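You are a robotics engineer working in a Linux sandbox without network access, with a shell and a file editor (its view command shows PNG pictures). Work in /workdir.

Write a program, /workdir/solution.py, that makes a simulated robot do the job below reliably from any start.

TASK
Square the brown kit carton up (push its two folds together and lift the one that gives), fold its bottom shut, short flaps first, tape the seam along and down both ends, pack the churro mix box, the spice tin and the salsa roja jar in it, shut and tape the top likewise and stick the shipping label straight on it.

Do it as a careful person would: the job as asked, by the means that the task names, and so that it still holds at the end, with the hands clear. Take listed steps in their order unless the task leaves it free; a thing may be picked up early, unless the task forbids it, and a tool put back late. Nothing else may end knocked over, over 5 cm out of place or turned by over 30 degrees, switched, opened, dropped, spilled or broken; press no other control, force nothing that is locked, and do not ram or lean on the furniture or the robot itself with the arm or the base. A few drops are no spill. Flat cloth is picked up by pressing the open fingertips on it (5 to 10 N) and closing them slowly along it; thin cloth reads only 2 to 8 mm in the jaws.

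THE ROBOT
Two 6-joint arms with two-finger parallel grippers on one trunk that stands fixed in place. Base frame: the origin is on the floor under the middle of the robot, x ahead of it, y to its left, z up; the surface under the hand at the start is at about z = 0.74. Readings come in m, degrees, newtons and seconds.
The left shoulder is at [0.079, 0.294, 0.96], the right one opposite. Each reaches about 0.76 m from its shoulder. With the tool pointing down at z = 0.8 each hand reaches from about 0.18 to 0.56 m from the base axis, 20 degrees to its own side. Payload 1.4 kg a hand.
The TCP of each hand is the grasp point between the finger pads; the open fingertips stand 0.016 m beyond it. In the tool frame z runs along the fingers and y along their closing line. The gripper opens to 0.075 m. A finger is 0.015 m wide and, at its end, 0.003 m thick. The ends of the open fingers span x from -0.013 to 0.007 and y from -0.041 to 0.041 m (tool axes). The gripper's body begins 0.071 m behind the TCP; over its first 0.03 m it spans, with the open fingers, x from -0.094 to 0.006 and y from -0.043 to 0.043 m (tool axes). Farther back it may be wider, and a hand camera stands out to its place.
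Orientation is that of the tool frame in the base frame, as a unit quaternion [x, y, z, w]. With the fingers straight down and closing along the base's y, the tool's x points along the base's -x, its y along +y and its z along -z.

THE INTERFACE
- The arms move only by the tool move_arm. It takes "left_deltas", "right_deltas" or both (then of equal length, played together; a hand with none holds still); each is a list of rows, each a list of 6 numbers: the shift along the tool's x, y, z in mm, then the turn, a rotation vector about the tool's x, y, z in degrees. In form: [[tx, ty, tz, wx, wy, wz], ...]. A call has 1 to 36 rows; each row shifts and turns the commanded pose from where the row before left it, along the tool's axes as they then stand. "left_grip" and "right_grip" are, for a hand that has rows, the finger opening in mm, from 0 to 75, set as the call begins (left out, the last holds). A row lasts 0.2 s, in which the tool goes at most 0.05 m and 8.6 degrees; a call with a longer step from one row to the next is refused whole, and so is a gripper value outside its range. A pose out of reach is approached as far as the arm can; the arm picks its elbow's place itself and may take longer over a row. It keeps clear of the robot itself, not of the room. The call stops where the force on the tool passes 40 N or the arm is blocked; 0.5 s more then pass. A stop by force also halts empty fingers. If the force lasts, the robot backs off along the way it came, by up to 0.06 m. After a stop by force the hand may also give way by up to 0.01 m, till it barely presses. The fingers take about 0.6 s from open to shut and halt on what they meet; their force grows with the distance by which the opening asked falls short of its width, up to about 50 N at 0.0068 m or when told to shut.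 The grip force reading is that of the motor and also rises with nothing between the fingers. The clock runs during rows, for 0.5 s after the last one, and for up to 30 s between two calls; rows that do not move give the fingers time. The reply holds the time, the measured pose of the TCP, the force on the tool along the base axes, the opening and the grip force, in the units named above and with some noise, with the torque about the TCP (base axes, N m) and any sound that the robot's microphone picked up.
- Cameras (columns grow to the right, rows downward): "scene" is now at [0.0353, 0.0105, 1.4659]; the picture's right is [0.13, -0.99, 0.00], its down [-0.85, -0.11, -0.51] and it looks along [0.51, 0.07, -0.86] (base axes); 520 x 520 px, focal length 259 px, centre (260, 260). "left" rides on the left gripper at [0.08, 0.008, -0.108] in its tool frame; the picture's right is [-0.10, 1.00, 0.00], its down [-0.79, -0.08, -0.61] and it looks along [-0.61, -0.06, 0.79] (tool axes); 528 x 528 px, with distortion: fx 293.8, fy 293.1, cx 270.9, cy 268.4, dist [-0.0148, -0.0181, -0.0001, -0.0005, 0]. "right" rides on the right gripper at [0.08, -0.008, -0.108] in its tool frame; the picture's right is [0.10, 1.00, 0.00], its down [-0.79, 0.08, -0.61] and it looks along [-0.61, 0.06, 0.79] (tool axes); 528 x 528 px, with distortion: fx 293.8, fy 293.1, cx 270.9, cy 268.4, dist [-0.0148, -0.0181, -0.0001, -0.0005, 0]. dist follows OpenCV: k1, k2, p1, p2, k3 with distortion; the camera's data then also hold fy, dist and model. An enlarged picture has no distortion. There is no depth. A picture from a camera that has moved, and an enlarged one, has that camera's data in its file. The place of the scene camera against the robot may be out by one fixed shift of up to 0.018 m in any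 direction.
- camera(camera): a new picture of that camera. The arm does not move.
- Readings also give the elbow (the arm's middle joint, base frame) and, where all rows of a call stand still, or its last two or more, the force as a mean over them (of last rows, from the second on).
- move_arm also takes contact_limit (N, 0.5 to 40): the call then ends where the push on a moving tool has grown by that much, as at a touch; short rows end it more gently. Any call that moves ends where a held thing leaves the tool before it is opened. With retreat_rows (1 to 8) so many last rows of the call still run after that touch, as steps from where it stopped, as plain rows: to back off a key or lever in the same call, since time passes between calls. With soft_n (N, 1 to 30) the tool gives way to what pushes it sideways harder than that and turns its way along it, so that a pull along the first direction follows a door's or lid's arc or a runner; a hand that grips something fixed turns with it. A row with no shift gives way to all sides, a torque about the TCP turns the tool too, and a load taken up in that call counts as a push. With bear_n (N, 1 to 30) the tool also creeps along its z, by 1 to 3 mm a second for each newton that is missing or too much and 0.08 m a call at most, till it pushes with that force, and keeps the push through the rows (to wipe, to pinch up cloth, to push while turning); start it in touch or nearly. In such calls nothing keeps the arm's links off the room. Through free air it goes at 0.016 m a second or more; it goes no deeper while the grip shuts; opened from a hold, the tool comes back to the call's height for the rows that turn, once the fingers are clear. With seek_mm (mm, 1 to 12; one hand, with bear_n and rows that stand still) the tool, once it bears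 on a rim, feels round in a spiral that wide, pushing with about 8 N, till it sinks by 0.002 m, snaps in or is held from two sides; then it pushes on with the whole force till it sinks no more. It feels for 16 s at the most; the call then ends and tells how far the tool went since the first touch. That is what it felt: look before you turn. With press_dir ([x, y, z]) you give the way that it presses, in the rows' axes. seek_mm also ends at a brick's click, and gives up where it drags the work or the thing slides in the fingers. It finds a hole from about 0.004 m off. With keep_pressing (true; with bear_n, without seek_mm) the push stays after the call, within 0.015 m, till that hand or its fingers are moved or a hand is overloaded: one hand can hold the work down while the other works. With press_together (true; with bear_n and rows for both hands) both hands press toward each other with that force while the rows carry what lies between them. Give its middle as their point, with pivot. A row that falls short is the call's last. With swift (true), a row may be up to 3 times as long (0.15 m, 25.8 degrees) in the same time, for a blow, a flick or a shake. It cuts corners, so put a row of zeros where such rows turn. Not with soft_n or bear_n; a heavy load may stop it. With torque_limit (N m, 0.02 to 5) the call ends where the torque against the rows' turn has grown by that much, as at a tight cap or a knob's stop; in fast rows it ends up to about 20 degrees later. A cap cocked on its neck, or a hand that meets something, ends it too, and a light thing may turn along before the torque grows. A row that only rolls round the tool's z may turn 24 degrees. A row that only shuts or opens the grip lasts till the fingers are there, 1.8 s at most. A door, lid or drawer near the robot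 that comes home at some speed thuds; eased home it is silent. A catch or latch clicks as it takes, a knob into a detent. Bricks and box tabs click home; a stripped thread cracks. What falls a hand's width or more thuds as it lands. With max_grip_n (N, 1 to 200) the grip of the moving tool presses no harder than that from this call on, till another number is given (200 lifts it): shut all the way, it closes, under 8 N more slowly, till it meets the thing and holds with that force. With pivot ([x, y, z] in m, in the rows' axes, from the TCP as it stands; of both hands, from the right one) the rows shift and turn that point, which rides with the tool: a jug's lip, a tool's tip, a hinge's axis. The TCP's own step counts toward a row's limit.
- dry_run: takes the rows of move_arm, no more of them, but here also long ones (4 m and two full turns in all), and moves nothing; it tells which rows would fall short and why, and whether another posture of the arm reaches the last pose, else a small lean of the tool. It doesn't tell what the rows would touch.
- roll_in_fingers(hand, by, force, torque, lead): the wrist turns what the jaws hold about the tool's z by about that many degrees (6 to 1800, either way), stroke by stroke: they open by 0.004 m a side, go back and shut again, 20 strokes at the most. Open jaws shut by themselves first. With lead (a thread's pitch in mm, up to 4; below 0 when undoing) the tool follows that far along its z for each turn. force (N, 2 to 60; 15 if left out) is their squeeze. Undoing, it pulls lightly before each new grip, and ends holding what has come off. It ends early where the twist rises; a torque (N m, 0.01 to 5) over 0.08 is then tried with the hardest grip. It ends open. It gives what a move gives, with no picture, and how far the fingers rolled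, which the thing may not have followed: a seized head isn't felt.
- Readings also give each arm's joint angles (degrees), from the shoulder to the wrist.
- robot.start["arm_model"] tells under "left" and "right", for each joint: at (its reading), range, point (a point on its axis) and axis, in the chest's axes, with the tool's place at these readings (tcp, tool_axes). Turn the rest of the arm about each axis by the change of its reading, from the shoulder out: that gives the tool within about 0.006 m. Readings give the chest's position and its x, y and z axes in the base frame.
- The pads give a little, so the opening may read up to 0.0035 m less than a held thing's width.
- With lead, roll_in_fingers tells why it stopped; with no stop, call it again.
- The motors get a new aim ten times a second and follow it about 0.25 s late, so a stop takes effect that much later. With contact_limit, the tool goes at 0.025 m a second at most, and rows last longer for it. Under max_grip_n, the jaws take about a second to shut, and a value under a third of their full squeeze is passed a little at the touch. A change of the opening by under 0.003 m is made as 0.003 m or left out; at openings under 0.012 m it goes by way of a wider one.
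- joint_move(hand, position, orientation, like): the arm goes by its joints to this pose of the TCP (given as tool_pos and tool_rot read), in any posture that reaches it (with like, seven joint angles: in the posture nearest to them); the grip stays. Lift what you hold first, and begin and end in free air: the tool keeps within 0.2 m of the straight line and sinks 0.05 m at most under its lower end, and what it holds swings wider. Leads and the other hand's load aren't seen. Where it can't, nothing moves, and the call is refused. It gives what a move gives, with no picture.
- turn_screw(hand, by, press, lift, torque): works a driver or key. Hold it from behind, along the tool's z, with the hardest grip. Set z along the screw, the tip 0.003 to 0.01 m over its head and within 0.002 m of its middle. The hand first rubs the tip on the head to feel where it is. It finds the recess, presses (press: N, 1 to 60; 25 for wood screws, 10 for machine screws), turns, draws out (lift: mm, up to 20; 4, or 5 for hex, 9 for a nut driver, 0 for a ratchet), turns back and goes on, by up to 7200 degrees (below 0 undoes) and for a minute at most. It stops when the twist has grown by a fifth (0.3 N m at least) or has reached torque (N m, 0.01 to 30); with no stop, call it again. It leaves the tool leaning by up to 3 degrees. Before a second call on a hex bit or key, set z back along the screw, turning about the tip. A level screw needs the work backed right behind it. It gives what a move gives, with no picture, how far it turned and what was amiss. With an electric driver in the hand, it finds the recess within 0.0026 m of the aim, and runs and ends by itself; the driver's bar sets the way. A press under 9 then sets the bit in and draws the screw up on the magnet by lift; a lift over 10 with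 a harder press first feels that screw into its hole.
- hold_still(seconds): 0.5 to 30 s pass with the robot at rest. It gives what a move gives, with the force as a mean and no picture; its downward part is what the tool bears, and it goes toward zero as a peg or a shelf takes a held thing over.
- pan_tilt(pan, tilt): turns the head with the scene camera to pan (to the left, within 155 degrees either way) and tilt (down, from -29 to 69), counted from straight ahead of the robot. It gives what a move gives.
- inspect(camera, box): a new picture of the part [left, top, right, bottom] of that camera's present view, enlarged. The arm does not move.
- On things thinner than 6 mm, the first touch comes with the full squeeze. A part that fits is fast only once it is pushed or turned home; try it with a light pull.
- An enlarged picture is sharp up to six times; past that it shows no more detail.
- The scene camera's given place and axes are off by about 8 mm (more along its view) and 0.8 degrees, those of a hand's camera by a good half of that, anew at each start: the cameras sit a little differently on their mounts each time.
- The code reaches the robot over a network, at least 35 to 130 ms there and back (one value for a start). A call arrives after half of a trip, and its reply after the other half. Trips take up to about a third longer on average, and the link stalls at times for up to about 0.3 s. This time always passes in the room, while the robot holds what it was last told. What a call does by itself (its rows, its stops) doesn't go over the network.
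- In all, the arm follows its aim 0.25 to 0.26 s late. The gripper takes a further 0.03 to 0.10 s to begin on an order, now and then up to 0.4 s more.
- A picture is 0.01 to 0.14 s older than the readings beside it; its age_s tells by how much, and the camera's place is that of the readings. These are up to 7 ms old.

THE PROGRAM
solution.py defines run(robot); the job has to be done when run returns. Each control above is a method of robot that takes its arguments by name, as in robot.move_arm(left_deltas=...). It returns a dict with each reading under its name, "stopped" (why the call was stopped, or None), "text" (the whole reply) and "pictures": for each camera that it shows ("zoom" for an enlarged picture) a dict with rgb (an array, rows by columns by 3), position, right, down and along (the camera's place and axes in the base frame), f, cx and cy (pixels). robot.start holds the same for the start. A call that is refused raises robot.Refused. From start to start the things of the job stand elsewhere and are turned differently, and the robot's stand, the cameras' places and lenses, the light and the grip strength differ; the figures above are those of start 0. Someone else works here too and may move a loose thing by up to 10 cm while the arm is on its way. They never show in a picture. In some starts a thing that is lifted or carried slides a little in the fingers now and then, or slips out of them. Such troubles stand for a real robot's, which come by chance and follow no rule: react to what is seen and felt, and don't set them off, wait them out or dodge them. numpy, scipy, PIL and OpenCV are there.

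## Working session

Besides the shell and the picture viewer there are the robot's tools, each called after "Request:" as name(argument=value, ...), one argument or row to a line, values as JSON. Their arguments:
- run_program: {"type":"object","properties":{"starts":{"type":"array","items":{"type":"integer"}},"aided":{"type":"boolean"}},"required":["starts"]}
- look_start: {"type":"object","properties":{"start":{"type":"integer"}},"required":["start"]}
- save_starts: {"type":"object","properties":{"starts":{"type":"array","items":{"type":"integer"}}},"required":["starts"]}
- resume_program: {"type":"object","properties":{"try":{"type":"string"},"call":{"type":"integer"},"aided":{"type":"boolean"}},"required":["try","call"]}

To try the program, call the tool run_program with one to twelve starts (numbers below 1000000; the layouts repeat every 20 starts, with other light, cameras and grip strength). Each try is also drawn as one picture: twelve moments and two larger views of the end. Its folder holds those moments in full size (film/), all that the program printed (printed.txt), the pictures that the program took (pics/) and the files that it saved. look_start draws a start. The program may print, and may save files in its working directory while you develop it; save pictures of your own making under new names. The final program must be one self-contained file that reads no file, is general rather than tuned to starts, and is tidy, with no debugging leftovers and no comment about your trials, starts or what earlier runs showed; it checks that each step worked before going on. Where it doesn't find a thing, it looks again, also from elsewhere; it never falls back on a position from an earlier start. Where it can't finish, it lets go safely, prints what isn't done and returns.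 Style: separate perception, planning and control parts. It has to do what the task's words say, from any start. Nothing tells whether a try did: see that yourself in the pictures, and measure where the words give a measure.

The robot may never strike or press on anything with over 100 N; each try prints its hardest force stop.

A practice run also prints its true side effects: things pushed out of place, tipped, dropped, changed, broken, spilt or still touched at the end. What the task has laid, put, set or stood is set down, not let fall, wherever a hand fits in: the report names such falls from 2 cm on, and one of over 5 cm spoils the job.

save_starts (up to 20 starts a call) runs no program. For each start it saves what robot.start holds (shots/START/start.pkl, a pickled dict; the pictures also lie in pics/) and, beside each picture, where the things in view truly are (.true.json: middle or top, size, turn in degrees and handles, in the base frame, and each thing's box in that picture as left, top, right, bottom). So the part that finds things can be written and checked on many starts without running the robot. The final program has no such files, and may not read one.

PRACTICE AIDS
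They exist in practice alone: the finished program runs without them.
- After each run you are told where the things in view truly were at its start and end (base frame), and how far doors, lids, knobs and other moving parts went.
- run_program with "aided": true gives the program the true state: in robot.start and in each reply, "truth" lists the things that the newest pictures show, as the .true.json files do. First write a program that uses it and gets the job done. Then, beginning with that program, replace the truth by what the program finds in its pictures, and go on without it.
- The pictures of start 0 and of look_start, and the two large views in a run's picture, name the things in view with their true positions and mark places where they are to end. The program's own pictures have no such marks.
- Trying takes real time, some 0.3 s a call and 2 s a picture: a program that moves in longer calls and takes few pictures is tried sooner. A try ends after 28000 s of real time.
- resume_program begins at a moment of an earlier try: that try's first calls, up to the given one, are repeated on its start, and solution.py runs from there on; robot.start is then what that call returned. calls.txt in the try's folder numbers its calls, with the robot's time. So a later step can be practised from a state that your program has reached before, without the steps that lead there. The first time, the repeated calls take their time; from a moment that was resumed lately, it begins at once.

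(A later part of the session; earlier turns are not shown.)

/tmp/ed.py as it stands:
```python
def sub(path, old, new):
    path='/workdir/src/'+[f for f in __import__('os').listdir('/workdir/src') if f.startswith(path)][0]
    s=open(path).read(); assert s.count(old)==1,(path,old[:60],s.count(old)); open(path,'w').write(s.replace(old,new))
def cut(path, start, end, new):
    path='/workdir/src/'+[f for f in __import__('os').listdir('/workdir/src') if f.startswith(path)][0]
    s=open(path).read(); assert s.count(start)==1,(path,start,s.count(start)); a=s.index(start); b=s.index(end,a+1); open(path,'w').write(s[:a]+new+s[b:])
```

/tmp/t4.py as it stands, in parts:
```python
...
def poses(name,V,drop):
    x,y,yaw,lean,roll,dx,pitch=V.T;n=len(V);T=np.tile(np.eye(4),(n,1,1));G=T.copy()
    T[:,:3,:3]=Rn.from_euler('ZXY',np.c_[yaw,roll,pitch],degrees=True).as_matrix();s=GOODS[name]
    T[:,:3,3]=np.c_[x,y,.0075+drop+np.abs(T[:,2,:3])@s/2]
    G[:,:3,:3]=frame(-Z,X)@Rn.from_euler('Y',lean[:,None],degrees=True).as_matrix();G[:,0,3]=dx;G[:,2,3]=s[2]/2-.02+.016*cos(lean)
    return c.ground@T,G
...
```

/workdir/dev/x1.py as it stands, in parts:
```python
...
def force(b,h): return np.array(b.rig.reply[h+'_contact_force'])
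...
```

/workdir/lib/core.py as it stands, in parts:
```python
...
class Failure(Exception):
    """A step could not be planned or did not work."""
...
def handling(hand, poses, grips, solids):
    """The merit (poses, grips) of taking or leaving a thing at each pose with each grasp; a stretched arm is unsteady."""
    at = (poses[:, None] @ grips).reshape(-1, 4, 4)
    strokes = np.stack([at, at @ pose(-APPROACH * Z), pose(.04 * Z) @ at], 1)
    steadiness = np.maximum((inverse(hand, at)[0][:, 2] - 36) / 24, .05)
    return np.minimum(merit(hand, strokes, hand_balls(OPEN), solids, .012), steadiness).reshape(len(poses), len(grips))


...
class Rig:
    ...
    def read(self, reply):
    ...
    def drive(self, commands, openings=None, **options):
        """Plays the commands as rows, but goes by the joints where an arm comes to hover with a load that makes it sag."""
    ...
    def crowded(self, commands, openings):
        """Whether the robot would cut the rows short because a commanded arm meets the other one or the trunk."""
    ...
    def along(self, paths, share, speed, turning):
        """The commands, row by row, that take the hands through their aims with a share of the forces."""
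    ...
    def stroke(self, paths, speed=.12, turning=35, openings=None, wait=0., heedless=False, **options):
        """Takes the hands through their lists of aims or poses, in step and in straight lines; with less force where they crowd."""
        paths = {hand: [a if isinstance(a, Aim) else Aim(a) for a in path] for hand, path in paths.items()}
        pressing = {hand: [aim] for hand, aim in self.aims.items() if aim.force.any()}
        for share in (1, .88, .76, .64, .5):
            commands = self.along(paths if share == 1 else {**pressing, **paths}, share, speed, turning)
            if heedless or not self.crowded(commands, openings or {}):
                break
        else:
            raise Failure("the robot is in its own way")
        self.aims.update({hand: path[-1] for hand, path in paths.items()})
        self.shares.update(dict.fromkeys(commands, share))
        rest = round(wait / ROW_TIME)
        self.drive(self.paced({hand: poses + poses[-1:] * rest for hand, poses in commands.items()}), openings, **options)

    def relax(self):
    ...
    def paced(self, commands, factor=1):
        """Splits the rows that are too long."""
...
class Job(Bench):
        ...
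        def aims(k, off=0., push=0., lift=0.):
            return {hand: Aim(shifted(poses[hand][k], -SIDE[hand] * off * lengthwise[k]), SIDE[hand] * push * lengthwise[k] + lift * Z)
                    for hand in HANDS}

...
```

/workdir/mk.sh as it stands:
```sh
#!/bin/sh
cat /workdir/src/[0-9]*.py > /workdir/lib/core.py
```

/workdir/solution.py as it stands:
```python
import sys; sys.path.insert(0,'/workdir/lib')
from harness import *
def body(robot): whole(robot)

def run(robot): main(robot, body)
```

```bash
cd /workdir; grep -n "TAPE_WAY" -B25 -A60 src/54_carton.py | sed -n 1,150p; sed -n 70,122p src/56_packing.py; grep -n "taped" lib/harness.py dev/*.py dry.py 2>/dev/null
```

```text
389-                           *(at_tips(twisted(0, roll), spot, fingertip(HOLDING_GAP, -1)) for roll in (8, 0)),
390-                           approached(at_tips(R @ leans[:, None], grip[None] + BOARD / 2 * normal, 0 * Z), .055 * Z)], 1)
391-    merits = touching(LEFT, left, [boards(90, angle + 25) for angle in PLOUGHING], solids)
392-    scores[LEFT] = graded(merits, awkward(pushes, 50, 30) + np.abs(styles[:, :2] - [20, 0]) @ [.01, .005] + weak(LEFT, left[:, count + 4]))
393-    forces[LEFT] = np.concatenate([steady(left, *[R @ [0, BACKING, -4]] * (count + 1)), 10 * pushes, steady(left, 0 * Z, *np.outer(SPREADING, -Z))], 1)
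394-    steps = {LEFT: [-2] * (count + 1) + [*range(count + 5)], RIGHT: [*range(count + 1)] + [count - 1] * (count + 5)}
395-    poses, score = pick_pair({LEFT: left[:, steps[LEFT]], RIGHT: right[:, steps[RIGHT]]}, scores,
396-                             {LEFT: hand_balls(HOLDING_GAP + .01), RIGHT: hand_balls(0)}, .02, forces)
397-    if poses is None:
398-        return None, score
399-    strokes = {LEFT: poses[LEFT][count + 1:-4], RIGHT: poses[RIGHT][:count + 1]}
400-    pushes = {hand: ploughs(carton, hand, strokes[hand][None, :count, :3, :3])[1][0] for hand in HANDS}
401-    return (poses[LEFT][0], strokes, pushes, poses[LEFT][-4:]), score
402-
403-
404-def gun_pose(roller, way, elevation):
405-    """The upright gun with its roller at a point; at elevation 0 the handle leads along the way."""
406-    u = -(way * cos(elevation) + Z * sin(elevation))
407-    v = Z * cos(elevation) - way * sin(elevation)
408-    return placed(np.c_[u, v, np.cross(u, v)], ROLLER, roller)
409-
410-
411-BEND = np.pi / 2 * ROLLER_RADIUS  # the roller's way round an edge
412-BRINK, TAIL = END + BEND + .012, END + BEND + .052  # where the tape is pressed on a wall, from above down
413-FIRST_WALL, LAST_WALLS = 112, (2, 10, 18, 26)  # the gun's elevation on the right wall, and the choices on the left one
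414:TAPE_WAY = [[(-TAIL, FIRST_WALL), (-BRINK, FIRST_WALL)], [(-END + .016, 100), (-.06, 95), (-.02, 92)],
415-            [(-.02, 92), (.018, 68), (.055, 40), (END - .022, 6)]]  # places and elevations up to the left wall
416-CUTTING = [(TAIL + .015, 40, .008), (TAIL + .015, 65, .02), (TAIL + .015, 65, .05)]
417-TAPING_GRASP = gun_grasp(1, -2)
418-LAYING, HOLDING = 6.5, np.array([-2.5, 0, -17])  # the forces with which tape is rolled on, and the carton held against that
419-
420-
421-def on_seam(carton, along, elevation, off=0.):
422-    """The gun with its roller on the tape's way, counted from the middle toward the left end, and the way to press."""
423-    past = abs(along) - END
424-    angle = 90 * np.clip(past / BEND, 0, 1)
425-    normal = -np.sign(along) * sin(angle) * X + cos(angle) * Z
426-    touch = np.array([-np.clip(along, -END, END), 0, BOARD - max(past - BEND, 0)])
427-    roller = apply(carton.lid, touch + (ROLLER_RADIUS + off) * normal)
428-    return gun_pose(roller, -carton.lid[:3, 0], elevation), -carton.lid[:3, :3] @ normal
429-
430-
431-def plan_taping(carton, solids):
432-    """The gun's elevation on the left wall, and the left hand's hold on the top meanwhile."""
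433-    axes = attitudes(cone(-Z, (0, 15, 28, 40, 50)))
434-    spots = np.array(list(itertools.product((-.08, -.045, 0), (-.05, 0, .04), [BOARD])))
435-    holds = np.concatenate([at_tips(axes[:, None], apply(carton.lid, [spot])) for spot in spots])
436-    merits = touching(LEFT, approached(holds, .03 * Z), [sheets(carton.but(short=90, long=90).faces())], solids)
437-    holds, spots, merits = holds[merits > 0, 0], spots.repeat(len(axes), 0)[merits > 0], merits[merits > 0]
438-    force, bare = carton.lid[:3, :3] @ HOLDING, hand_balls(gripped_width(GUN))
439-    commanded, share = strained(LEFT, holds, force)
440-    lefts = [arm_balls(LEFT, q, hand_balls(0)) for q in (inverse(LEFT, holds)[0], commanded)]
441-    dislikes = 1.2 * (1 + holds[:, 2, 2]) + 2 * np.abs(spots[:, 1]) + 3 * (1 - share)
442-    plans = []
443-    for last in LAST_WALLS * bool(len(holds)):
444-        steps = [on_seam(carton, along, last, off) for along, off in ((END + BEND, .02), (BRINK, 0), (TAIL + .012, 0))]
445-        q, margin = inverse(RIGHT, np.array([gun @ TAPING_GRASP for gun, _ in steps]))
446-        pressing = q + straining(RIGHT, q, apply(inv(TAPING_GRASP), ROLLER), (LAYING + 1) * steps[-1][1])[0]
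447-        rights = arm_balls(RIGHT, q, np.vstack([bare, thing_balls(GUN, inv(TAPING_GRASP))])), arm_balls(RIGHT, np.vstack([q, pressing]), bare)
448-        own = min(clearance(*rights[1], PLATFORM).min() / .015, (margin.min() - 2) / 8, 1)
449-        if own > 0:
450-            room = np.min([apart(left, (middle, radii)) for left, (middles, radii) in zip(lefts, rights) for middle in middles], 0)
451-            hold, score = pick(holds, np.minimum(np.minimum(merits, own), (room - .012) / .022), dislikes)
452-            plans.append(((last, Aim(hold, force)), score))
453-    return max(plans, key=lambda plan: plan[1], default=(None, -9))
454-
455-
456-def tapability(carton, solids):
457-    """Positive where both arms can shut and tape the carton, even if it turns a little meanwhile."""
458-    cartons = [carton.but(place=carton.place + [0, 0, yaw]) for yaw in (-4, 2)]
459:    guns = [on_seam(turned, *step)[0] for turned in cartons for step in (*sum(TAPE_WAY, []), *CUTTING)]
460-    return min((inverse(RIGHT, guns @ TAPING_GRASP)[1].min() - 3) / 10, *(plan_taping(turned, solids)[1] + .2 for turned in cartons),
461-               plan_long_flaps(carton, solids)[1])
    """Scores (poses, symmetries, grips) for picking one of the goods up with each packing grasp."""
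    turned = symmetries(name)[:, None] @ grips
    picks = handling(LEFT, poses, turned.reshape(-1, 4, 4), solids).reshape(len(poses), len(turned), -1)
    return graded(np.minimum(picks, .4), -100 * rooms)


def plan_packing_way(carton, name, grip, beside):
    """Tool poses from the carton's floor up to above its flaps."""
    low, high = np.array(SLOTS[name])
    values, way = np.mean(SLOTS[name], 0)[None], []
    for rise, play in ((0, 0), (.022, 1), (.05, 1), (.08, 1), (.115, 1), (.15, .5), (.19, 0)):
        def score(trials):
            room = packing_room(carton, name, in_carton(carton, name, trials, FLOOR + rise), grip, beside)
            return np.minimum(room, .025) - np.abs(trials - values[:, None]) @ [.02, .02, 2e-5, 2e-5, 2e-5]

        values = improve(score, values, low, high, count=50)[0]
        way.append(in_carton(carton, name, values[0], FLOOR + rise) @ grip)
        low, high = values[0] + play * np.outer([-1, 1], [.012, .014, 6, 9, 4])
    return np.array(way)


PINCH, PINCH_GAP, DROOP = np.array([0, -.041, 0]), .032, .003  # where the fingertips meet on the label's overhang
TAPPING = 7.


def plan_label(label, carton, solids):
    """The left hand's pinch, the label's pose in it and on the carton, the way to lay it and the right hand's taps on it."""
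    boards = sheets(carton.faces())
    styles = np.array(list(itertools.product(range(-60, 61, 15), (-1, 1), (0, 10, 20, 30))))
    flat = np.array([placed(rot(Z, yaw) @ frame(Y, side * X), fingertip(), PINCH + .02 * sin(yaw) * X) for yaw, side, _ in styles])
    pinches = flat @ np.array([about(fingertip(), X, -side * pitch) for _, side, pitch in styles])
    strokes = label @ np.stack([pinches @ pose(-.045 * Z), pinches, pose(.07 * Z) @ pinches], 1)
    merits = np.minimum(*(merit(LEFT, strokes, hand_balls(PINCH_GAP), *obstacles) for obstacles in ((solids, .005), (boards, .03))))
    picks = graded(merits, np.abs(styles) @ [.004, 0, .012])
    best = -9, None
    for side, tilt in itertools.product((-1, 1), (28, 35, 42)):
        spot = carton.lid @ planar(0, side * (FLANK - LABEL_SIZE[0] / 2 - .006), -90, BOARD)
        arc = [spot @ pose([0, ahead, up]) @ about(PINCH, X, -tilt) for ahead, up in ((.025, .11), (.025, .07), (.009, .04), (0, .011))]
        layings = np.array(arc) @ flat[:, None]
        scores = graded(np.minimum(merit(LEFT, layings, hand_balls(.008), solids + boards, .004), picks + 1), tilt / 100 - picks)
        k = scores.argmax()
        if scores[k] > best[0]:
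            best = scores[k], (pinches[k], inv(flat[k]), spot, layings[k])
    if best[1] is None:
        return None, -9
    spot, laying = best[1][2:]
    styles = np.array(list(itertools.product((0, 15, 30, 45), (-1, 1))))
    axes = np.array([carton.lid[:3, :3] @ rot(Y, lean) @ frame(-Z, side * X) for lean, side in styles])
    taps = at_tips(axes[:, None], apply(spot, [(0, y, 0) for y in np.linspace(.046, -.046, 5)]))
    merits = touching(RIGHT, approached(taps, .03 * Z), [boards], solids, .056)
    room = apart(arm_balls(RIGHT, inverse(RIGHT, taps[:, 0])[0], hand_balls(.04)), arm_balls(LEFT, inverse(LEFT, laying[-1])[0], hand_balls(0)))
    taps, score = pick(taps, np.minimum(merits, room / .03 - .3), styles[:, 0] / 150)
    return (*best[1], taps), min(best[0], score)
lib/harness.py:42:    if not hasattr(job,'taped'): job.taped=0;job.labelled=False;job.rig.shares=dict.fromkeys(HANDS,1.)
dev/x6.py:4:    b.tape();save(b,'taped');snap(b,b.carton.lid[:3,3])
dev/x7.py:16:    say('take',b.take(RIGHT,GUN,TAPING_GRASP));b.tape();b.put(RIGHT,home);b.rest(RIGHT);rep(b,'taped')
dev/x8.py:15:    say('take',b.take(RIGHT,GUN,TAPING_GRASP));b.tape();b.put(RIGHT,home);b.rest(RIGHT);rep(b,'taped')
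```

```bash
cd /workdir; sed -i 's/get_view(d+f.\/view_{n:03d}.pkl.)\[0\]/get_view(d+f"\/view_{n:03d}.pkl")/' /tmp/bs.py; python /tmp/bs.py 2>&1 | tail -50; cat src/10_arm.py | sed -n 60,140p; grep -n "PLATFORM" src/*.py
```

```text
065_start21 3 46 49 49 49 48 49 48 49 49 49 49 49 50 50 49 49 49 49 49 49 48 46
065_start21 8 45 48 47 48 48 48 48 48 48 48 48 48 49 49 49 48 48 48 48 48 48 40
065_start22 3 47 50 49 50 50 50 50 50 50 50 50 50 50 49 50 50 50 49 50 49 49 47
065_start23 3 42 52 52 52 51 47 50 51 52 51 49 51 51 50 51 50 49 49 47 49 48 46
065_start23 8 45 48 47 48 48 50 49 49 47 48 49 50 49 48 50 49 49 49 48 49 47 42
065_start28 3 48 49 48 49 49 51 48 49 49 50 48 49 48 48 48 48 49 48 49 48 47 48
065_start28 8 46 48 48 48 48 47 49 48 49 46 49 48 49 48 47 48 49 48 47 47 47 45
065_start34 3  .  .  .  .  .  .  .  . 48 47 48 47 48 48 48 48 48 49 48 48 48 48
065_start34 8  .  .  .  .  .  . 47 47 47 47 47 47 47 48 48 47 48 48 48 48 48 48
065_start36 3 46 48 48 50 49 47 50 49 50 50 49 50 52 51 51 50 50 51 51 51 49 48
065_start36 8 43 46 47 48 47 48 49 50 49 49 50 48 49 50 51 50 50 49 51 50 52 50
065_start37 3 41 44 44 47 47 47 47 48 47 48 48 48 48 48 48 48 48 48 48 47 47 45
065_start37 8 40 42 45 44 44 45 46 44 47 47 47 47 47 48 48 47 47 47 47 46 47 42
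065_start38 3 47 50 51 49 50 52 51 50 52 51 51 51 53 52 51 53 52 53 25  0  0  0
065_start38 8 43 49 50 50 50 50 50 51 50 50 49 51 52 51 50 51 52 50 52 53 50 51
/065_start5 3 42 47 46 46 47 47 46 46 47 47 47 48 48 48 48 47 47 47 48 48 47 47
/065_start5 8 44 48 49 47 47 47 47 47 46 46 46 45 47 45 46 46 46 47 47 47 47 47
/065_start7 3 43 49 49 51 48 49 50 50 47 49 51 50 50 52 50 51 52 52 50 52 50 51
/065_start7 8 43 47 46 48 47 46 48 48 49 48 48 50 49 49 51 49 50 48 51 51 52 49
069_start40 3 35 39 40 40 42 42 43 44 44 45 44 45 46 45 46 47 47 46 47 47 47 47
069_start44 3 41 46 47 46 47 48 47 47 47 47 47 47 48 49 48 47 47 47 48 48 47 45
069_start44 8 42 44 44 46 46 47 46 47 47 47 48 47 48 49 48 49 48 48 48 48 48 40
069_start46 3 49 48 50 50 50 50 48 49 48 49 49 49 52 50 49 49 50 49 48 49 48 43
069_start46 8 47 49 48 48 47 49 48 48 51 50 50 48 49 48 49 48 48 48 47 47 49 41
069_start48 3 49 49 49 49 50 49 49 49 48 48 49 48 49 49 48 48 48 48 48 48 48 46
069_start48 8 48 49 48 50 49 49 48 48 48 49 48 48 48 48 48 47 48 48 47 49 48 42
069_start49 3 46 48 48 48 48 49 48 48 48 48 48 49 49 49 49 49 49 48 48 49 49 47
069_start49 8 46 47 48 48 48 48 48 47 48 48 48 48 47 47 48 47 47 47 48 48 47 44
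069_start50 3 40 45 44 44 44 47 46 46 47 47 47 48 46 47 47 45 47 46 48 46 44 41
069_start50 8 40 42 43 43 43 44 45 44 44 45 45 46 47 45 46 46 49 46 46 47 47 39
069_start51 3 45 49 50 50 51 51 51 50 51 51 51 50 50 51 51 50 51 51 52 50 50 50
069_start52 3 46 48 47 48 48 50 48 49 49 48 49 47 48 47 49 48 48 50 47 48 46 46
069_start52 8 46 50 48 46 50 47 49 48 49 49 50 48 50 47 48 48 47 49 48 47 46 45
069_start53 3 44 48 48 49 49 49 49 49 49 49 49 49 49 49 49 49 49 49 49 49 49 46
069_start53 8 45 46 47 48 48 47 48 48 49 49 49 49 49 49 49 48 49 48 48 48 48 41
069_start55 3 41 49 48 47 49 47 47 48 49 49 48 48 48 49 49 50 49 48 48 47 49 44
069_start55 8 47 49 48 48 48 48 48 50 48 50 49 49 50 49 48 48 50 47 50 46 48 47
069_start58 3 47 47 48 48 48 47 47 48 48 48 48 48 48 48 48 48 47 47 47 47 48 47
069_start58 8 46 46 47 46 47 47 47 47 47 47 47 47 47 47 46 47 47 48  5  0  0 -1
069_start59 3 39 41 41 43 44 44 45 46 46 47 48 47 49 48 48 49 48 49 49 48 48 47
069_start59 8 40 40 41 42 42 43 43 43 44 45 46 46 47 47 47 47 47 48 48 48 48 45
    under = -np.sin(pitch)[..., None] * out - np.cos(pitch)[..., None] * Z
    q = np.degrees(np.stack([
        -s * np.arctan2(out[..., 1], out[..., 0]), q2, q3, pitch - q2 - q3 + np.pi / 2,
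        np.pi / 2 + s * np.arcsin(np.clip((z * across).sum(-1), -1, 1)),
        -s * np.arctan2((x * np.cross(z, under)).sum(-1), (x * under).sum(-1))], -1))
    margin = np.minimum(q - LIMITS[:, 0], LIMITS[:, 1] - q).min(-1)
    return q, np.minimum(margin, np.degrees(bend) - 12 - 1000 * np.maximum(d - a - b, 0))


def reaching(hand, T):
    """The joint angles for a pose that is in reach or nearly so."""
    q = np.clip(inverse(hand, T)[0], *LIMITS.T)
    if (np.array(gap(forward(hand, q), T)) > [.025, 12]).any():
        raise Failure(f"a pose is out of the {hand} arm's reach")
    return q


def raised(hand, T, height):
    """The pose lifted by the height, or by as much of it as the arm can."""
    poses = np.array([shifted(T, up * Z) for up in np.linspace(height, 0, 5)])
    return poses[np.minimum(inverse(hand, poses)[1], 0).argmax()]


def jacobian(hand, q, local):
    """How a point of the tool moves with the joints (..., 3, 6), per radian."""
    T, places, axes = chain(hand, q)
    return np.swapaxes(np.cross(axes, apply_all(T, local)[..., None, :] - places), -1, -2)


def give(hand, q, local, force):
    """The angles by which the soft joints yield when a point of the tool exerts a force."""
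    return np.degrees((jacobian(hand, q, local) * np.asarray(force)[..., None]).sum(-2) / STIFFNESS)


def straining(hand, q, local, force):
    """The give for as much of a force as the arm can exert without counting as blocked, and that share of the force."""
    yielding = give(hand, q, local, force)
    A, B = forward(hand, q), forward(hand, q + yielding)
    distance = np.linalg.norm(A[..., :3, 3] - B[..., :3, 3], axis=-1)
    angle = np.degrees(np.arccos(np.clip(((A * B)[..., :3, :3].sum((-1, -2)) - 1) / 2, -1, 1)))
    excess = np.max([distance / .135, angle / 24, (distance - .0027 * np.linalg.norm(force, axis=-1)) / .07], 0)
    share = 1 / np.maximum(excess, 1)
    return share[..., None] * yielding, share


def compliance(hand, q, local):
    """How far a point of the tool gives way to a force (3 x 3, m / N)."""
    J = jacobian(hand, q, local)
    return J / STIFFNESS @ J.T


def fingertip(width=0., finger=0):
    """The end of one finger (1 or -1), or the middle between both (0), in the tool frame."""
    return np.array([-.002, finger * (width / 2 + .0015), .016])


def finger_edges(width):
    """Points along the edges of both fingers, in the tool frame."""
    return np.array([(x, f * (width / 2 + y), .016 - back) for back in np.arange(0, .066, .002) for f in (-1, 1)
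                     for x in (.005, -.008 - 1.3 * back) for y in (0, .003 + .3 * back)])


def hand_balls(width):
    """The hand as balls (x, y, z, radius) in the tool frame."""
    slices = [(.013, .003, (.002, -.005)), (.002, .005, (0, -.01, -.021)),
              (-.012, .007, (-.002, -.014, -.026, -.037)), (-.028, .0105, (-.005, -.022, -.039, -.055)),
              (-.048, .015, (-.01, -.033, -.056, -.079))]
    balls = [(x, f * (width / 2 + r - .001), z, r) for z, r, xs in slices for x in xs for f in (-1, 1)]
    balls += [(x, y, -.085, .021) for x in (-.075, -.044, -.013) for y in (-.024, .024)]
    balls += [(x, 0, -.064, .016) for x in (-.078, -.044, -.01)] + [(-.044, 0, z, .035) for z in (-.12, -.145, -.17)]
    return np.array(balls + [(.08, 0, -.115, .019)] + [(x, 0, -.12, .011) for x in (.01, .031, .052)])


def arm_balls(hand, q, tool_balls):
    """Middles (..., n, 3) and radii (n) of the balls of an arm and of what rides on its tool."""
    T, places, axes = chain(hand, q)
    riding = np.einsum("...ij,nj->...ni", T[..., :3, :3], tool_balls[:, :3]) + T[..., None, :3, 3]
    links = [(1, t) for t in (0, .25, .5, .75)] + [(2, t) for t in (0, .2, .4, .6, .8)] + [(3, 0), (3, .5)]
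    fixed = np.stack([places[..., k, :] * (1 - t) + places[..., k + 1, :] * t for k, t in links], -2)
    motor = np.stack([places[..., 4, :] + SIDE[hand] * out * axes[..., 4, :] for out in (.04, .072)], -2)
    return np.concatenate([riding, fixed, motor], -2), np.r_[tool_balls[:, 3], [.05] * 9, .042, .04, .038, .038]
src/50_room.py:8:PLATFORM = [(pose([.145, 0, .873]), np.array([.005, .43, .02])), (pose([.045, 0, .873]), np.array([.105, .2, .02]))]  # under the shoulders
src/50_room.py:9:PEDESTAL = PLATFORM + [(pose([0, 0, .9]), np.array([.06, .06, .6])), (pose([.03, .01, 1.5]), np.array([.09, .12, .09]))]
src/54_carton.py:448:        own = min(clearance(*rights[1], PLATFORM).min() / .015, (margin.min() - 2) / 8, 1)
src/60_rig.py:122:        if apart(*bodies).min() > .03 and all(clearance(*body, PLATFORM).min() > .008 for body in bodies):
```

```bash
cd /workdir; sed -n 1,125p src/50_room.py; sed -n 1,80p src/35_find.py | head -5; grep -n "^def " src/35_find.py; tail -30 src/35_find.py; grep -n "^END\|FLANK *=\|FLANK,.*=" src/20_things.py
```

```text
# ======================================================================================
# Planning: clearance and routes
# ======================================================================================

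NO_BALLS = np.zeros((0, 4))
PLATFORM = [(pose([.145, 0, .873]), np.array([.005, .43, .02])), (pose([.045, 0, .873]), np.array([.105, .2, .02]))]  # under the shoulders
PEDESTAL = PLATFORM + [(pose([0, 0, .9]), np.array([.06, .06, .6])), (pose([.03, .01, 1.5]), np.array([.09, .12, .09]))]


class Aim:
    """A tool pose, with the force that a point of the tool is to exert there."""

    def __init__(self, T, force=(0, 0, 0), at=fingertip()):
        self.T, self.force, self.at = T, np.array(force, float), at

    def toward(self, other, t):
        return Aim(between(self.T, other.T, t), self.force * (1 - t) + other.force * t, other.at)


def solid(T, size, middle=(0, 0, 0)):
    """An obstacle: a pose and half sizes."""
    return T @ pose(middle), np.asarray(size) / 2


def sheets(faces):
    """Obstacles for boards with these faces."""
    solids = []
    for a, b, c, d in faces:
        axes = frame(np.cross(b - a, d - a), b - a)
        solids.append(solid(pose((a + c) / 2, axes), [np.linalg.norm(b - a), np.linalg.norm(d - a), BOARD]))
    return solids


UNKNOWN = [solid(pose([.7, -.1, TABLE]), [1.1, 2.2, .16]), solid(pose([.9, -.2, TABLE]), [.5, 1., .62])]


def leaflet_solids(place):
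    foot = planar(*place, TABLE) @ pose([0, 0, 0], rot(X, -LEAFLET_LEAN))
    return [solid(foot, [LEAFLET_SIZE[0], .06, LEAFLET_SIZE[1]], [0, .03, LEAFLET_SIZE[1] / 2])]


def thing_solids(name, T):
    if name == GUN:
        return [solid(T, HANDLE), solid(T, [.1, .1, .058], ROLL), solid(T, [.075, .06, .058], [.21, -.02, 0]),
                solid(T, [.07, .05, .01], [.06, .02, -.024])]
    if name == LABEL:
        return [solid(T, LABEL_SIZE + [0, 0, .004])]
    return [solid(T, GOODS[name])]


def thing_balls(name, T):
    """A thing as balls, in the frame in which it has the pose T."""
    if name == GUN:
        balls = [(x, 0, 0, .017) for x in (-.045, -.015, .015, .045)]
        balls += [(*(ROLL + .03 * heading(a)), .028) for a in range(0, 360, 45)]
        balls += [(*(p + z * Z), .012) for p in (ROLLER, (.215, -.01, 0), (.195, -.02, 0)) for z in (-.017, 0, .017)]
    else:
        size = LABEL_SIZE + .004 if name == LABEL else GOODS[name]
        radius = size.min() / 2
        balls = [(*((size / 2 - radius) * [x, y, 0]), radius) for x in (-1, 0, 1) for y in (-1, 0, 1)]
    balls = np.array(balls)
    return np.c_[apply(T, balls[:, :3]), balls[:, 3]]


def clearance(middles, radii, solids):
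    """The least distance between balls (..., n, 3) and obstacles."""
    least = np.full(middles.shape[:-2], 1.)
    for T, half in solids:
        over = np.abs((middles - T[:3, 3]) @ T[:3, :3]) - half
        distance = np.sqrt((np.maximum(over, 0) ** 2).sum(-1)) + np.minimum(over.max(-1), 0)
        least = np.minimum(least, (distance - radii).min(-1))
    return least


def apart(first, second):
    """The least distance between two sets of balls."""
    (a, a_radii), (b, b_radii) = first, second
    square = (a * a).sum(-1)[..., :, None] + (b * b).sum(-1)[..., None, :] - 2 * a @ np.swapaxes(b, -1, -2)
    return (np.sqrt(np.maximum(square, 0)) - a_radii[:, None] - b_radii).min((-1, -2))


class Room:
    """The obstacles by name."""

    def __init__(self):
        self.solids = {"table": [solid(pose([.7, -.1, TABLE - .058]), [1.1, 2.2, .1])], "robot": PEDESTAL}

    def without(self, *names):
        return [s for name, solids in self.solids.items() if name not in names for s in solids]


def ease(hand, poses, balls, solids):
    """For tool poses (..., 4, 4): the joints' margin and the clearance of the arm."""
    q, margin = inverse(hand, poses)
    clear = np.full(margin.shape, -1.)
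    if (margin > 0).any():
        clear[margin > 0] = clearance(*arm_balls(hand, q[margin > 0], balls), solids)
    return margin, clear


def merit(hand, strokes, balls, solids, enough=.02):
    """For strokes (n, steps, 4, 4): positive where all steps are in reach and clear, 1 where they amply are."""
    strokes = np.asarray(strokes)
    result = np.minimum((inverse(hand, strokes)[1].min(-1) - 3) / 12, 1)
    for part in np.array_split(np.flatnonzero(result > 0), 1 + len(result) * strokes.shape[1] // 2000):
        if len(part):
            result[part] = np.minimum(result[part], ease(hand, strokes[part], balls, solids)[1].min(-1) / enough)
    return result


def joint_line(hand, a, b, step=.02):
    """Joint angles from a to b, so close that no part of the arm jumps farther than the step."""
    travel = np.radians(np.abs(b - a)) @ [.5, .5, .4, .28, .22, .14]
    return np.linspace(a, b, 2 + int(travel / step))


def find_route(hand, start, goal, balls, solids, other, known=(), ample=.025):
    """Joint waypoints from start to goal that keep clear of the obstacles and of the other arm's balls; known ones are tried too."""
    def room(q):
        own = arm_balls(hand, q, balls)
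        return np.stack([apart(own, other) - .01] + [clearance(*own, [obstacle]) for obstacle in solids], -1)

    ends = np.array([start, goal])


# ======================================================================================
# Perception: finding the things
# ======================================================================================
11:def thing_faces(name, place, lie=FLAT_LIE):
15:def flat_carton_faces(place):
19:def roll_masked(view, gun):
28:def shown(views, colour, points):
34:def likeness(views, name, place, lie):
46:def fit_thing(views, name, guess, spread, lie=FLAT_LIE):
56:def gun_guess(views, spot, point, lie):
64:def find_thing(views, name, allowed, lie=FLAT_LIE):
80:def find_hub(view, gun):
94:def drooped(held, angle):
99:def find_droop(view, tool, held):
114:def find_label_shift(view, label):
121:def play(carton):
130:def taped_share(views, carton):
138:def fit_carton(views, guess, spread):
158:def find_flat_carton(views):
164:def find_table(views):
173:def find_leaflet(views, behind):
184:def on_table(table):
189:def around(T, distance):
193:def whereabouts(name, carton, table):
    rows, columns = np.flatnonzero(wood.sum(1) > .3 / GRID_STEP), np.flatnonzero(wood.sum(0) > .15 / GRID_STEP)
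    if not len(rows) or not len(columns):
        raise Failure("the table is not to be seen")
    return GRID[rows[0], 0, 0], GRID[0, columns[-1], 1], GRID[0, columns[0], 1]


def find_leaflet(views, behind):
    """The place of the foot of the leaflet that leans behind the given point; x runs along the foot."""
    xs, half = np.linspace(-1, 1, 25), LEAFLET_SIZE[0] / 2
    sheet = [(x * (half - .005), h * sin(LEAFLET_LEAN), TABLE + h * cos(LEAFLET_LEAN)) for x in xs for h in (.006, .015, .03)]
    table = [(x * half, -d, TABLE) for x in xs for d in (.006, .018)]
    table += [(side * (half + d), y, TABLE) for side in (-1, 1) for d in (.01, .025, .04) for y in (0, .01, .02)]
    wanted = np.arange(len(sheet) + len(table)) < len(sheet)
    probes = [(view, np.array(sheet + table), wanted) for view in views]
    return search_place(probes, "white", (behind[0] + .3, behind[1], -90), (.17, .25, 30), 6, 1500)


def on_table(table):
    front, left, right = table
    return lambda x, y: (x > front - .02) & (x < front + .55) & (y > right) & (y < left + .02)


def around(T, distance):
    return lambda x, y: np.hypot(x - T[0, 3], y - T[1, 3]) < distance


def whereabouts(name, carton, table):
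    """Where a thing is looked for at first: the tape gun right of the carton, the rest left of it."""
    front, left, right = table
    return on_table((front, carton[1], right) if name == GUN else (front, left, carton[1] - .1))
12:END = LENGTH / 2 + BOARD
13:FLANK = BREADTH / 2 + BOARD
```

```bash
cd /workdir; cat lib/harness.py; cat dev/full.py; cat dd; cat build.sh
```

```text
"""dev harness: logging, checkpoints for resume"""
import os,re,sys,time,pickle,contextlib,traceback,glob
import numpy as np, cv2
from core import *
np.set_printoptions(precision=3,suppress=True,linewidth=200)
class Spy:
    def __init__(s,robot,n=0): s.r=robot;s.start=robot.start;s.Refused=robot.Refused;s.n=n;s.truth={};s.clock=0;s.see(robot.start)
    seen={}
    def odd(s,l):
        k=re.sub(r'[-\d.]+','',l)[:40];s.seen[k]=s.seen.get(k,0)+1
        if s.seen[k]<=2 or 'heard' in l: print(f'[{s.n}]  text:',l[:150])
    def see(s,rep):
        s.clock=rep.get('clock',s.clock)
        t=rep.get('truth') or []
        if isinstance(t,dict): t=t.get('things',[])
        for x in t: s.truth[x['name']]=x
    def __getattr__(s,name):
        f=getattr(s.r,name)
        def call(**k):
            try: rep=f(**k)
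            finally: s.n+=1
            s.see(rep)
            if rep.get('stopped'):
                print('  !stopped',name,rep['stopped'])
                with open('stops.txt','a') as g: print(s.n,name,{a:(np.round(b,1).tolist() if isinstance(b,list) else b) for a,b in k.items()},'\n',rep['text'],file=g)
            if name=='dry_run' and 'other arm' in rep['text']: print(f'[{s.n}]  crowded',[f.name for f in traceback.extract_stack()][-5:-3],re.findall(r'row \d+: [^;)]*',rep['text'])[:1])
            elif name in('move_arm','joint_move','hold_still'):
                for l in rep['text'].splitlines():
                    if 'heard' in l and 'rip' not in l or not re.match(r'\s*(left|right|clock|chest|head|heard|pic|scene|truth|stopped|time|$)',l,re.I): s.odd(l)
            return rep
        return call
SPY=None;DRY=False
def start_no():
    m=re.search(r'start(\d+)',os.getcwd());return int(m.group(1)) if m else -1
def say(*a): print(f'[{SPY.n} {SPY.clock:.0f}s]',*a)
def save(job,tag):
    r=job.rig.robot;job.rig.robot=None
    pickle.dump((job,SPY.n,SPY.truth),open(f'ck_{tag}.pkl','wb'));job.rig.robot=r
def load(path):
    job,SPY.n,SPY.truth=pickle.load(open(path,'rb'));job.rig.robot=SPY
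    if not hasattr(job.rig,'routes'): job.rig.routes={h:[] for h in HANDS}
    if not hasattr(job,'taped'): job.taped=0;job.labelled=False;job.rig.shares=dict.fromkeys(HANDS,1.)
    if DRY:
        m=SPY.r;m.job=job;Bench.belief=lambda b:b.carton and b.carton.faces();rig=job.rig;m.T={h:rig.tool(h) for h in HANDS};m.th.update(job.poses);m.w=dict(rig.widths)
        for h,l in rig.loads.items(): m.held[h]=l and (l.name,l.T)
        rig.calibration=Calibration();rig.commanded=dict(m.T);rig.read(m.reply());rig.scene=m.start['pictures']['scene']
    elif 'left_tool_pos' in SPY.start: job.rig.read(SPY.start)
    return job
def snap(job,p,r=.2,tag=''):
    v=job.rig.view('scene',CORNERS*r*[1,1,.5]+p);cv2.imwrite(f'snap_{SPY.n:03d}{tag}.png',v.rgb[...,::-1]);return v
def tr(name,*keys):
    t=SPY.truth.get(name)
    return t and [t.get(k) for k in keys or ('centre','yaw','tilt')]
def flaps(end):
    return [SPY.truth.get(f'brown kit carton {w} {end} flap',{}).get('now') for w in WALLS]
def corner():
    for k,t in SPY.truth.items():
        if 'left wall' in k: return t['now']
        if 'back wall' in k: return 180-t['now']
def main(robot,body):
    global SPY
    SPY=Spy(robot)
    with open('log.txt','w',buffering=1) as f, contextlib.redirect_stdout(f):
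        try: body(SPY)
        except Exception: traceback.print_exc(limit=-4,file=f)
        say('end')
TRACE=None
def n0(v): return '['+' '.join('%.0f'%x if x is not None else '-' for x in v)+']'
def trace(job):
    """logs every move to trace.txt"""
    global TRACE,JOB
    JOB=job;keep_views()
    TRACE=open('trace.txt','a',buffering=1);send=Rig.send
    def logged(rig,commands,*a,**k):
        names=[f.name for f in traceback.extract_stack()[:-1] if f.name not in('send','logged','main','run','<module>')][-3:]
        before=dict(rig.commanded)
        try: send(rig,commands,*a,**k)
        except Stopped as e:
            if not DRY and 'left the tool' not in str(e):
                pickle.dump((before,commands,rig.reply|{'pictures':0}),open(f'stop_{SPY.n}.pkl','wb'));rig.view('scene')
                for h in commands: rig.view(h)
            raise
        finally:
            G=job.carton.ground[:3,:3] if job.carton else np.eye(3);t=''
            for h in [h for h in HANDS if h in commands or rig.aims[h].force.any()]:
                A=rig.aims[h];t+=f" {h[0].upper()}{'' if rig.shares[h]==1 else '*%.2f'%rig.shares[h]} lag{n0((apply(rig.tool(h),A.at)-apply(A.T,A.at))@G*1e3)} F{n0(np.array(rig.reply[h+'_contact_force'])@G)} w{rig.widths[h]*1e3:.0f}"
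            c=tr('brown kit carton');end='top' if job.carton and job.carton.stance==ON_BOTTOM else 'bottom'
            snd=' '.join(re.findall(r'[^.\n]*(?:heard|ound:|microphone)[^.\n]*',rig.reply['text']))
            if c: t+=f" | {n0(np.array(c[0])*1e3)} {c[1]:.0f} {c[2]} c{corner() or 0:.0f} {n0(flaps(end))}"
            print(f"{SPY.n} {SPY.clock:.0f}s {'/'.join(names)}{t} {snd} {rig.reply['stopped'] or ''}",file=TRACE)
            if 'lay_label' in names and LEFT in commands and not DRY and 'shift' not in names and 'rest' not in names:
                print('   label',tr('shipping label','centre','yaw','tilt'),'tip',n0(apply(rig.tool(LEFT),fingertip())*1e3),file=TRACE)
                rig.view(LEFT);rig.view('scene',apply(rig.tool(LEFT),CORNERS*.1))
    Rig.send=logged
def hsnap(job,hand,tag='h'): cv2.imwrite(f'snap_{SPY.n+1:03d}{tag}.png',job.rig.view(hand).rgb[...,::-1])
def true_carton(job):
    t=tr('brown kit carton')
    if not t: return job.carton
    c=job.carton;yaw=c.place[2]+wrap(t[1]-c.place[2],180);p=np.array(t[0])[:2]
    n=heading(yaw+90)[:2];p=p+.077*n*np.sign((c.place[:2]-p)@n);return c.but(place=(p[0],p[1],yaw))
def true_gun(job):
    """corrects the load pose by the truth (gun not flat)"""
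    rig=job.rig;g=SPY.truth['red tape gun'];T=rig.tool(RIGHT)@rig.loads[RIGHT].T;h,c=apply(inv(T),[g['handles'][0],g['centre']])
    a=unit([.094,.017,0]);b=unit(c-h);ax=np.cross(a,b);D=pose(h,turn(np.degrees(ax)));say('gun error',n0(h*1e3),n0(np.degrees(ax)));rig.loads[RIGHT].T=rig.loads[RIGHT].T@D
def look_at(hand,target,facing,solids,other,dist=(.45,.65)):
    r=np.random.default_rng(0);S=unit(r.normal(0,1,(20000,3)));S=S[(S@facing<-.25)&(S[:,2]<-.1)&(S[:,0]<.35)]
    P=np.array([placed(frame(s,unit(r.normal(0,1,3)))@frame(unit([-.7,0,.79]),X).T,EYE,target-r.uniform(*dist)*s) for s in S]);m=merit(hand,P[:,None],hand_balls(OPEN),solids,.03);P,S=P[m>.5],S[m>.5]
    d=apart(arm_balls(hand,inverse(hand,P)[0],hand_balls(OPEN)),other);k=np.argmax(np.minimum(d,.05)*20-.5*np.abs(S@facing+.65));say('look',S[k],d[k]);return P[k]
def hzoom(job,hand,p,r):
    rig=job.rig
    if not hasattr(rig,'hv') or hand not in rig.hv: rig.hv={hand:rig.view(hand)}
    v=rig.hv[hand];v.readings=dict(rig.readings);v.T=rig.calibration.camera_pose(v);uv=v.project(np.array([p]))[0];d=np.linalg.norm(p-v.T[:3,3]);k=int(293*r/d);uv=np.clip(uv,k,527-k)
    pic=rig.robot.inspect(camera=hand,box=[int(uv[0]-k),int(uv[1]-k),int(uv[0]+k),int(uv[1]+k)])['pictures']['zoom'];cv2.imwrite(f'snap_{SPY.n:03d}h.png',pic['rgb'][...,::-1])
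def watch(job):
    """logs the roller's steps"""
    for name in ('bear','sight'):
        def wrapd(r,*a,f=getattr(Roller,name),name=name,**k):
            out=f(r,*a,**k);rig=r.rig;c=r.carton;G=rig.tool(RIGHT)@rig.loads[RIGHT].T;g=SPY.truth.get('red tape gun');t=''
            if g:
                tc=true_carton(job);h,m=np.array(g['handles'][0]),np.array(g['centre']);d=m-apply(G,[.094,.017,0]);t=n0(apply(inv(tc.lid),apply(G,ROLLER)+d+(d-(h-G[:3,3]))*1.4)*1e3)+' box'+n0((tc.place-c.place)*[1e3,1e3,1])
            say(name,n0(np.multiply(a,[1e3,1,1][:len(a)])),'%.0f'%(1e3*(out or 0)),'RIP'*rig.heard('rip'),'at',n0(apply(inv(c.lid),apply(G,ROLLER)+r.error(G))*1e3),'true',t,'F',n0(rig.exerted(RIGHT)@c.lid[:3,:3]),'e',n0(r.error(G)@c.lid[:3,:3]*1e3));return out
        setattr(Roller,name,wrapd)
def ends(job):
    rig=job.rig;c=job.carton
    for h in HANDS:
        rig.travel({h:look_at(h,apply(c.lid,[-END*SIDE[h],0,-.02]),-SIDE[h]*c.lid[:3,0],job.room.without(),rig.body(OTHER[h]),(.25,.4))},{h:OPEN});hsnap(job,h,h[0]);job.rest(h)
    snap(job,c.lid[:3,3])

def keep_views():
    """saves each view with its pose and the truth, for offline vision work"""
    view=Rig.view
    def logged(rig,*a,**k):
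        v=view(rig,*a,**k)
        if not DRY: pickle.dump((dict(camera=v.camera,T=v.T,K=v.K,dist=v.dist,mount=v.mount,readings=v.readings,clear=v.clear.astype(bool),png=cv2.imencode('.png',v.rgb)[1]),SPY.truth,
            [f.name for f in traceback.extract_stack()[:-1]][-4:],JOB and (JOB.carton,JOB.poses)),open(f'view_{SPY.n:03d}.pkl','wb'))
        return v
    Rig.view=logged
JOB=None
def get_view(path):
    d,truth,names,state=pickle.load(open(path,'rb'));K=d['K']
    v=View(d['camera'],dict(rgb=cv2.imdecode(d['png'],1),f=K[0,0],fy=K[1,1],cx=K[0,2],cy=K[1,2],dist=d['dist']),d['T'])
    v.clear=d['clear'].astype(np.float32);v.mount=d['mount'];v.readings=d['readings'];v.truth=truth;v.names=names;v.state=state;return v

TN={BOX:BOX,TIN:TIN,JAR:JAR,GUN:'red tape gun',LABEL:'shipping label'}
def true_place(job):
    """true place of the carton in the program's convention, and its tilt"""
    t=tr('brown kit carton')
    if not t: return None
    if t[0][2]<.76: return np.array([*t[0][:2],t[1]])
    if job.carton.stance==LYING: return np.array([*t[0][:2],job.carton.place[2]+wrap(t[1]-job.carton.place[2],180)])
    return true_carton(job).place
def spy_on(job):
    """logs failures, sightings and picks"""
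    def wrap_(cls,name,after):
        f=getattr(cls,name)
        def g(s,*a,**k):
            out=f(s,*a,**k);after(s,out,*a);return out
        setattr(cls,name,g)
    def sighted(b,out,*a):
        c,fit=out;t=true_place(b);who=[f.name for f in traceback.extract_stack()[:-2] if f.name not in('g','attempt','see_carton','main','body','run','<module>','h')][-2:]
        say(' see','/'.join(who),'%.2f'%fit,c.stance[:9],n0(c.place*[1e3,1e3,1]),'c%.0f'%c.corner,n0([*c.short,*c.long]),'err',t is not None and n0((c.place-t)*[1e3,1e3,1]),'c%.0f'%(corner() or 0),n0(flaps('top' if c.stance==ON_BOTTOM else 'bottom')))
    def confirmed(b,out,name,*a):
        t=SPY.truth.get(TN[name]);p=place_of(b.poses[name]) if name in b.poses else np.zeros(3)
        say(' confirm',name[:5],out,n0(p*[1e3,1e3,1]),t and n0([*((p[:2]-(t['handles'][0] if name==GUN else t['centre'])[:2])*1e3),wrap(p[2]-t['yaw'],180)*(name!=JAR)]))
    wrap_(Job,'label_on_carton',lambda b,o:say(' label at',o is not None and n0(o*[1e3,1e3,1]),tr('shipping label','centre','yaw','tilt')));wrap_(Bench,'sight_carton',sighted);wrap_(Bench,'confirm',confirmed);wrap_(Bench,'find',lambda b,o,n,*a:confirmed(b,'found',n))
    init=Failure.__init__
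    def failed(e,*a):
        init(e,*a);who=[f.name for f in traceback.extract_stack()[:-1] if f.name not in('g','attempt','main','body','run','<module>','send','logged')][-4:]
        if who[-1]!='find_route': say('FAIL','/'.join(who),str(a[0])[:110])
    Failure.__init__=failed
def whole(robot,resume=None,first=0,last=99):
    Bench.belief=lambda b:b.carton and b.carton.faces()
    b=load(resume) if resume else Job(robot)
    trace(b);watch(b);spy_on(b)
    if DRY: robot.r.job=b
    try:
        for k,step in list(enumerate(b.steps()))[first:last]:
            b.attempt(*step[1:]);say('DONE',k,step[0]);save(b,str(k))
            if k in(3,8,9) and not DRY: snap(b,b.carton.lid[:3,3],.16)
    except Failure: traceback.print_exc(limit=-3,file=sys.stdout)
    if last==99:
        b.let_go()
        if GUN in b.homes: b.return_gun()
        b.let_go()
        if b.carton.stance==ON_BOTTOM and not DRY: ends(b)
    return b
def body(robot): whole(robot)
#!/bin/sh
# dry runs, two at a time; prints failures and totals
cd /workdir; ./build.sh ${SCRIPT:-dev/full.py}
printf '%s\n' "$@" | xargs -P2 -I{} sh -c 'timeout 400 python dry.py {} > /tmp/d{}.txt 2>&1'
for s in "$@"; do grep -E "${PAT:-^==|FAIL|Error|core.py|False \[|found}" /tmp/d$s.txt | cut -c1-170 | head -${N:-12}; done
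#!/bin/sh
/workdir/mk.sh
( echo "import sys; sys.path.insert(0,'/workdir/lib')"; echo "from harness import *"; cat $1; echo; echo "def run(robot): main(robot, body)" ) > /workdir/solution.py
```

```bash
cd /workdir; cat > /tmp/e1.py <<'EOF'
exec(open('/tmp/ed.py').read())
# 1
sub('52','''    """The merit (poses, grips) of taking or leaving a thing at each pose with each grasp; a stretched arm is unsteady."""
    at = (poses[:, None] @ grips).reshape(-1, 4, 4)
''','''    """The merit (poses, grips) of taking or leaving a thing at each pose with each grasp; a stretched arm is unsteady."""
    at, solids = (poses[:, None] @ grips).reshape(-1, 4, 4), solids + [(T, half + .01) for T, half in PLATFORM]
''')
sub('60','''        for share in (1, .88, .76, .64, .5):
            commands = self.along(paths if share == 1 else {**pressing, **paths}, share, speed, turning)
            if heedless or not self.crowded(commands, openings or {}):
                break
        else:
            raise Failure("the robot is in its own way")
        self.aims.update({hand: path[-1] for hand, path in paths.items()})
        self.shares.update(dict.fromkeys(commands, share))
        rest = round(wait / ROW_TIME)
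        self.drive(self.paced({hand: poses + poses[-1:] * rest for hand, poses in commands.items()}), openings, **options)
''','''        heedless = heedless or not pressing and not any(aim.force.any() for path in paths.values() for aim in path)
        for share in (1, .88, .76, .64, .5):
            commands = self.along(paths if share == 1 else {**pressing, **paths}, share, speed, turning)
            if heedless or not self.crowded(commands, openings or {}):
                break
        else:
            raise Failure("the robot is in its own way")
        self.aims.update({hand: path[-1] for hand, path in paths.items()})
        self.shares.update(dict.fromkeys(commands, share))
        self.sounds, rest = "", round(wait / ROW_TIME)
        self.drive(self.paced({hand: poses + poses[-1:] * rest for hand, poses in commands.items()}), openings, **options)
''')
EOF
grep -n "restate" src/*.py; grep -n "in its own way" runs/06[59]*/log.txt | cut -c1-200; grep -n "crowded" runs/069*/log.txt | cut -c1-200 | head -40
```

```text
src/60_rig.py:113:                    if not self.restate(hand, T):
src/60_rig.py:226:                self.restate(hand, self.commanded[hand])
src/60_rig.py:230:    def restate(self, hand, T):
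src/75_roller.py:77:            self.rig.restate(RIGHT, self.rig.commanded[RIGHT])
runs/069_start40/log.txt:67:[268 462s] FAIL pack/pick_for_packing/take/stroke the robot is in its own way
runs/069_start40/log.txt:70:[280 471s] FAIL pack/pick_for_packing/take/stroke the robot is in its own way
runs/069_start40/log.txt:73:[292 479s] FAIL pack/pick_for_packing/take/stroke the robot is in its own way
runs/069_start40/log.txt:76:[304 488s] FAIL pack/pick_for_packing/take/stroke the robot is in its own way
runs/069_start40/log.txt:79:[316 496s] FAIL pack/pick_for_packing/take/stroke the robot is in its own way
runs/069_start40/log.txt:82:[328 505s] FAIL pack/pick_for_packing/take/stroke the robot is in its own way
runs/069_start40/log.txt:85:[340 514s] FAIL pack/pick_for_packing/take/stroke the robot is in its own way
runs/069_start40/log.txt:94:    raise Failure("the robot is in its own way")
runs/069_start40/log.txt:95:core.Failure: the robot is in its own way
runs/069_start50/log.txt:13:[64 105s] FAIL whole/square_up/slide_flat/stroke the robot is in its own way
runs/069_start46/log.txt:112:[494]  crowded ['seal', 'tape'] ['row 7: the arm would meet the other arm']
runs/069_start55/log.txt:105:[456]  crowded ['seal', 'tape'] ['row 6: the arm would meet the other arm']
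runs/069_start58/log.txt:118:[485]  crowded ['wrapd', 'bear'] ['row 2: the arm would meet the other arm']
runs/069_start58/log.txt:119:[486]  crowded ['wrapd', 'bear'] ['row 1: the arm would meet the other arm']
```

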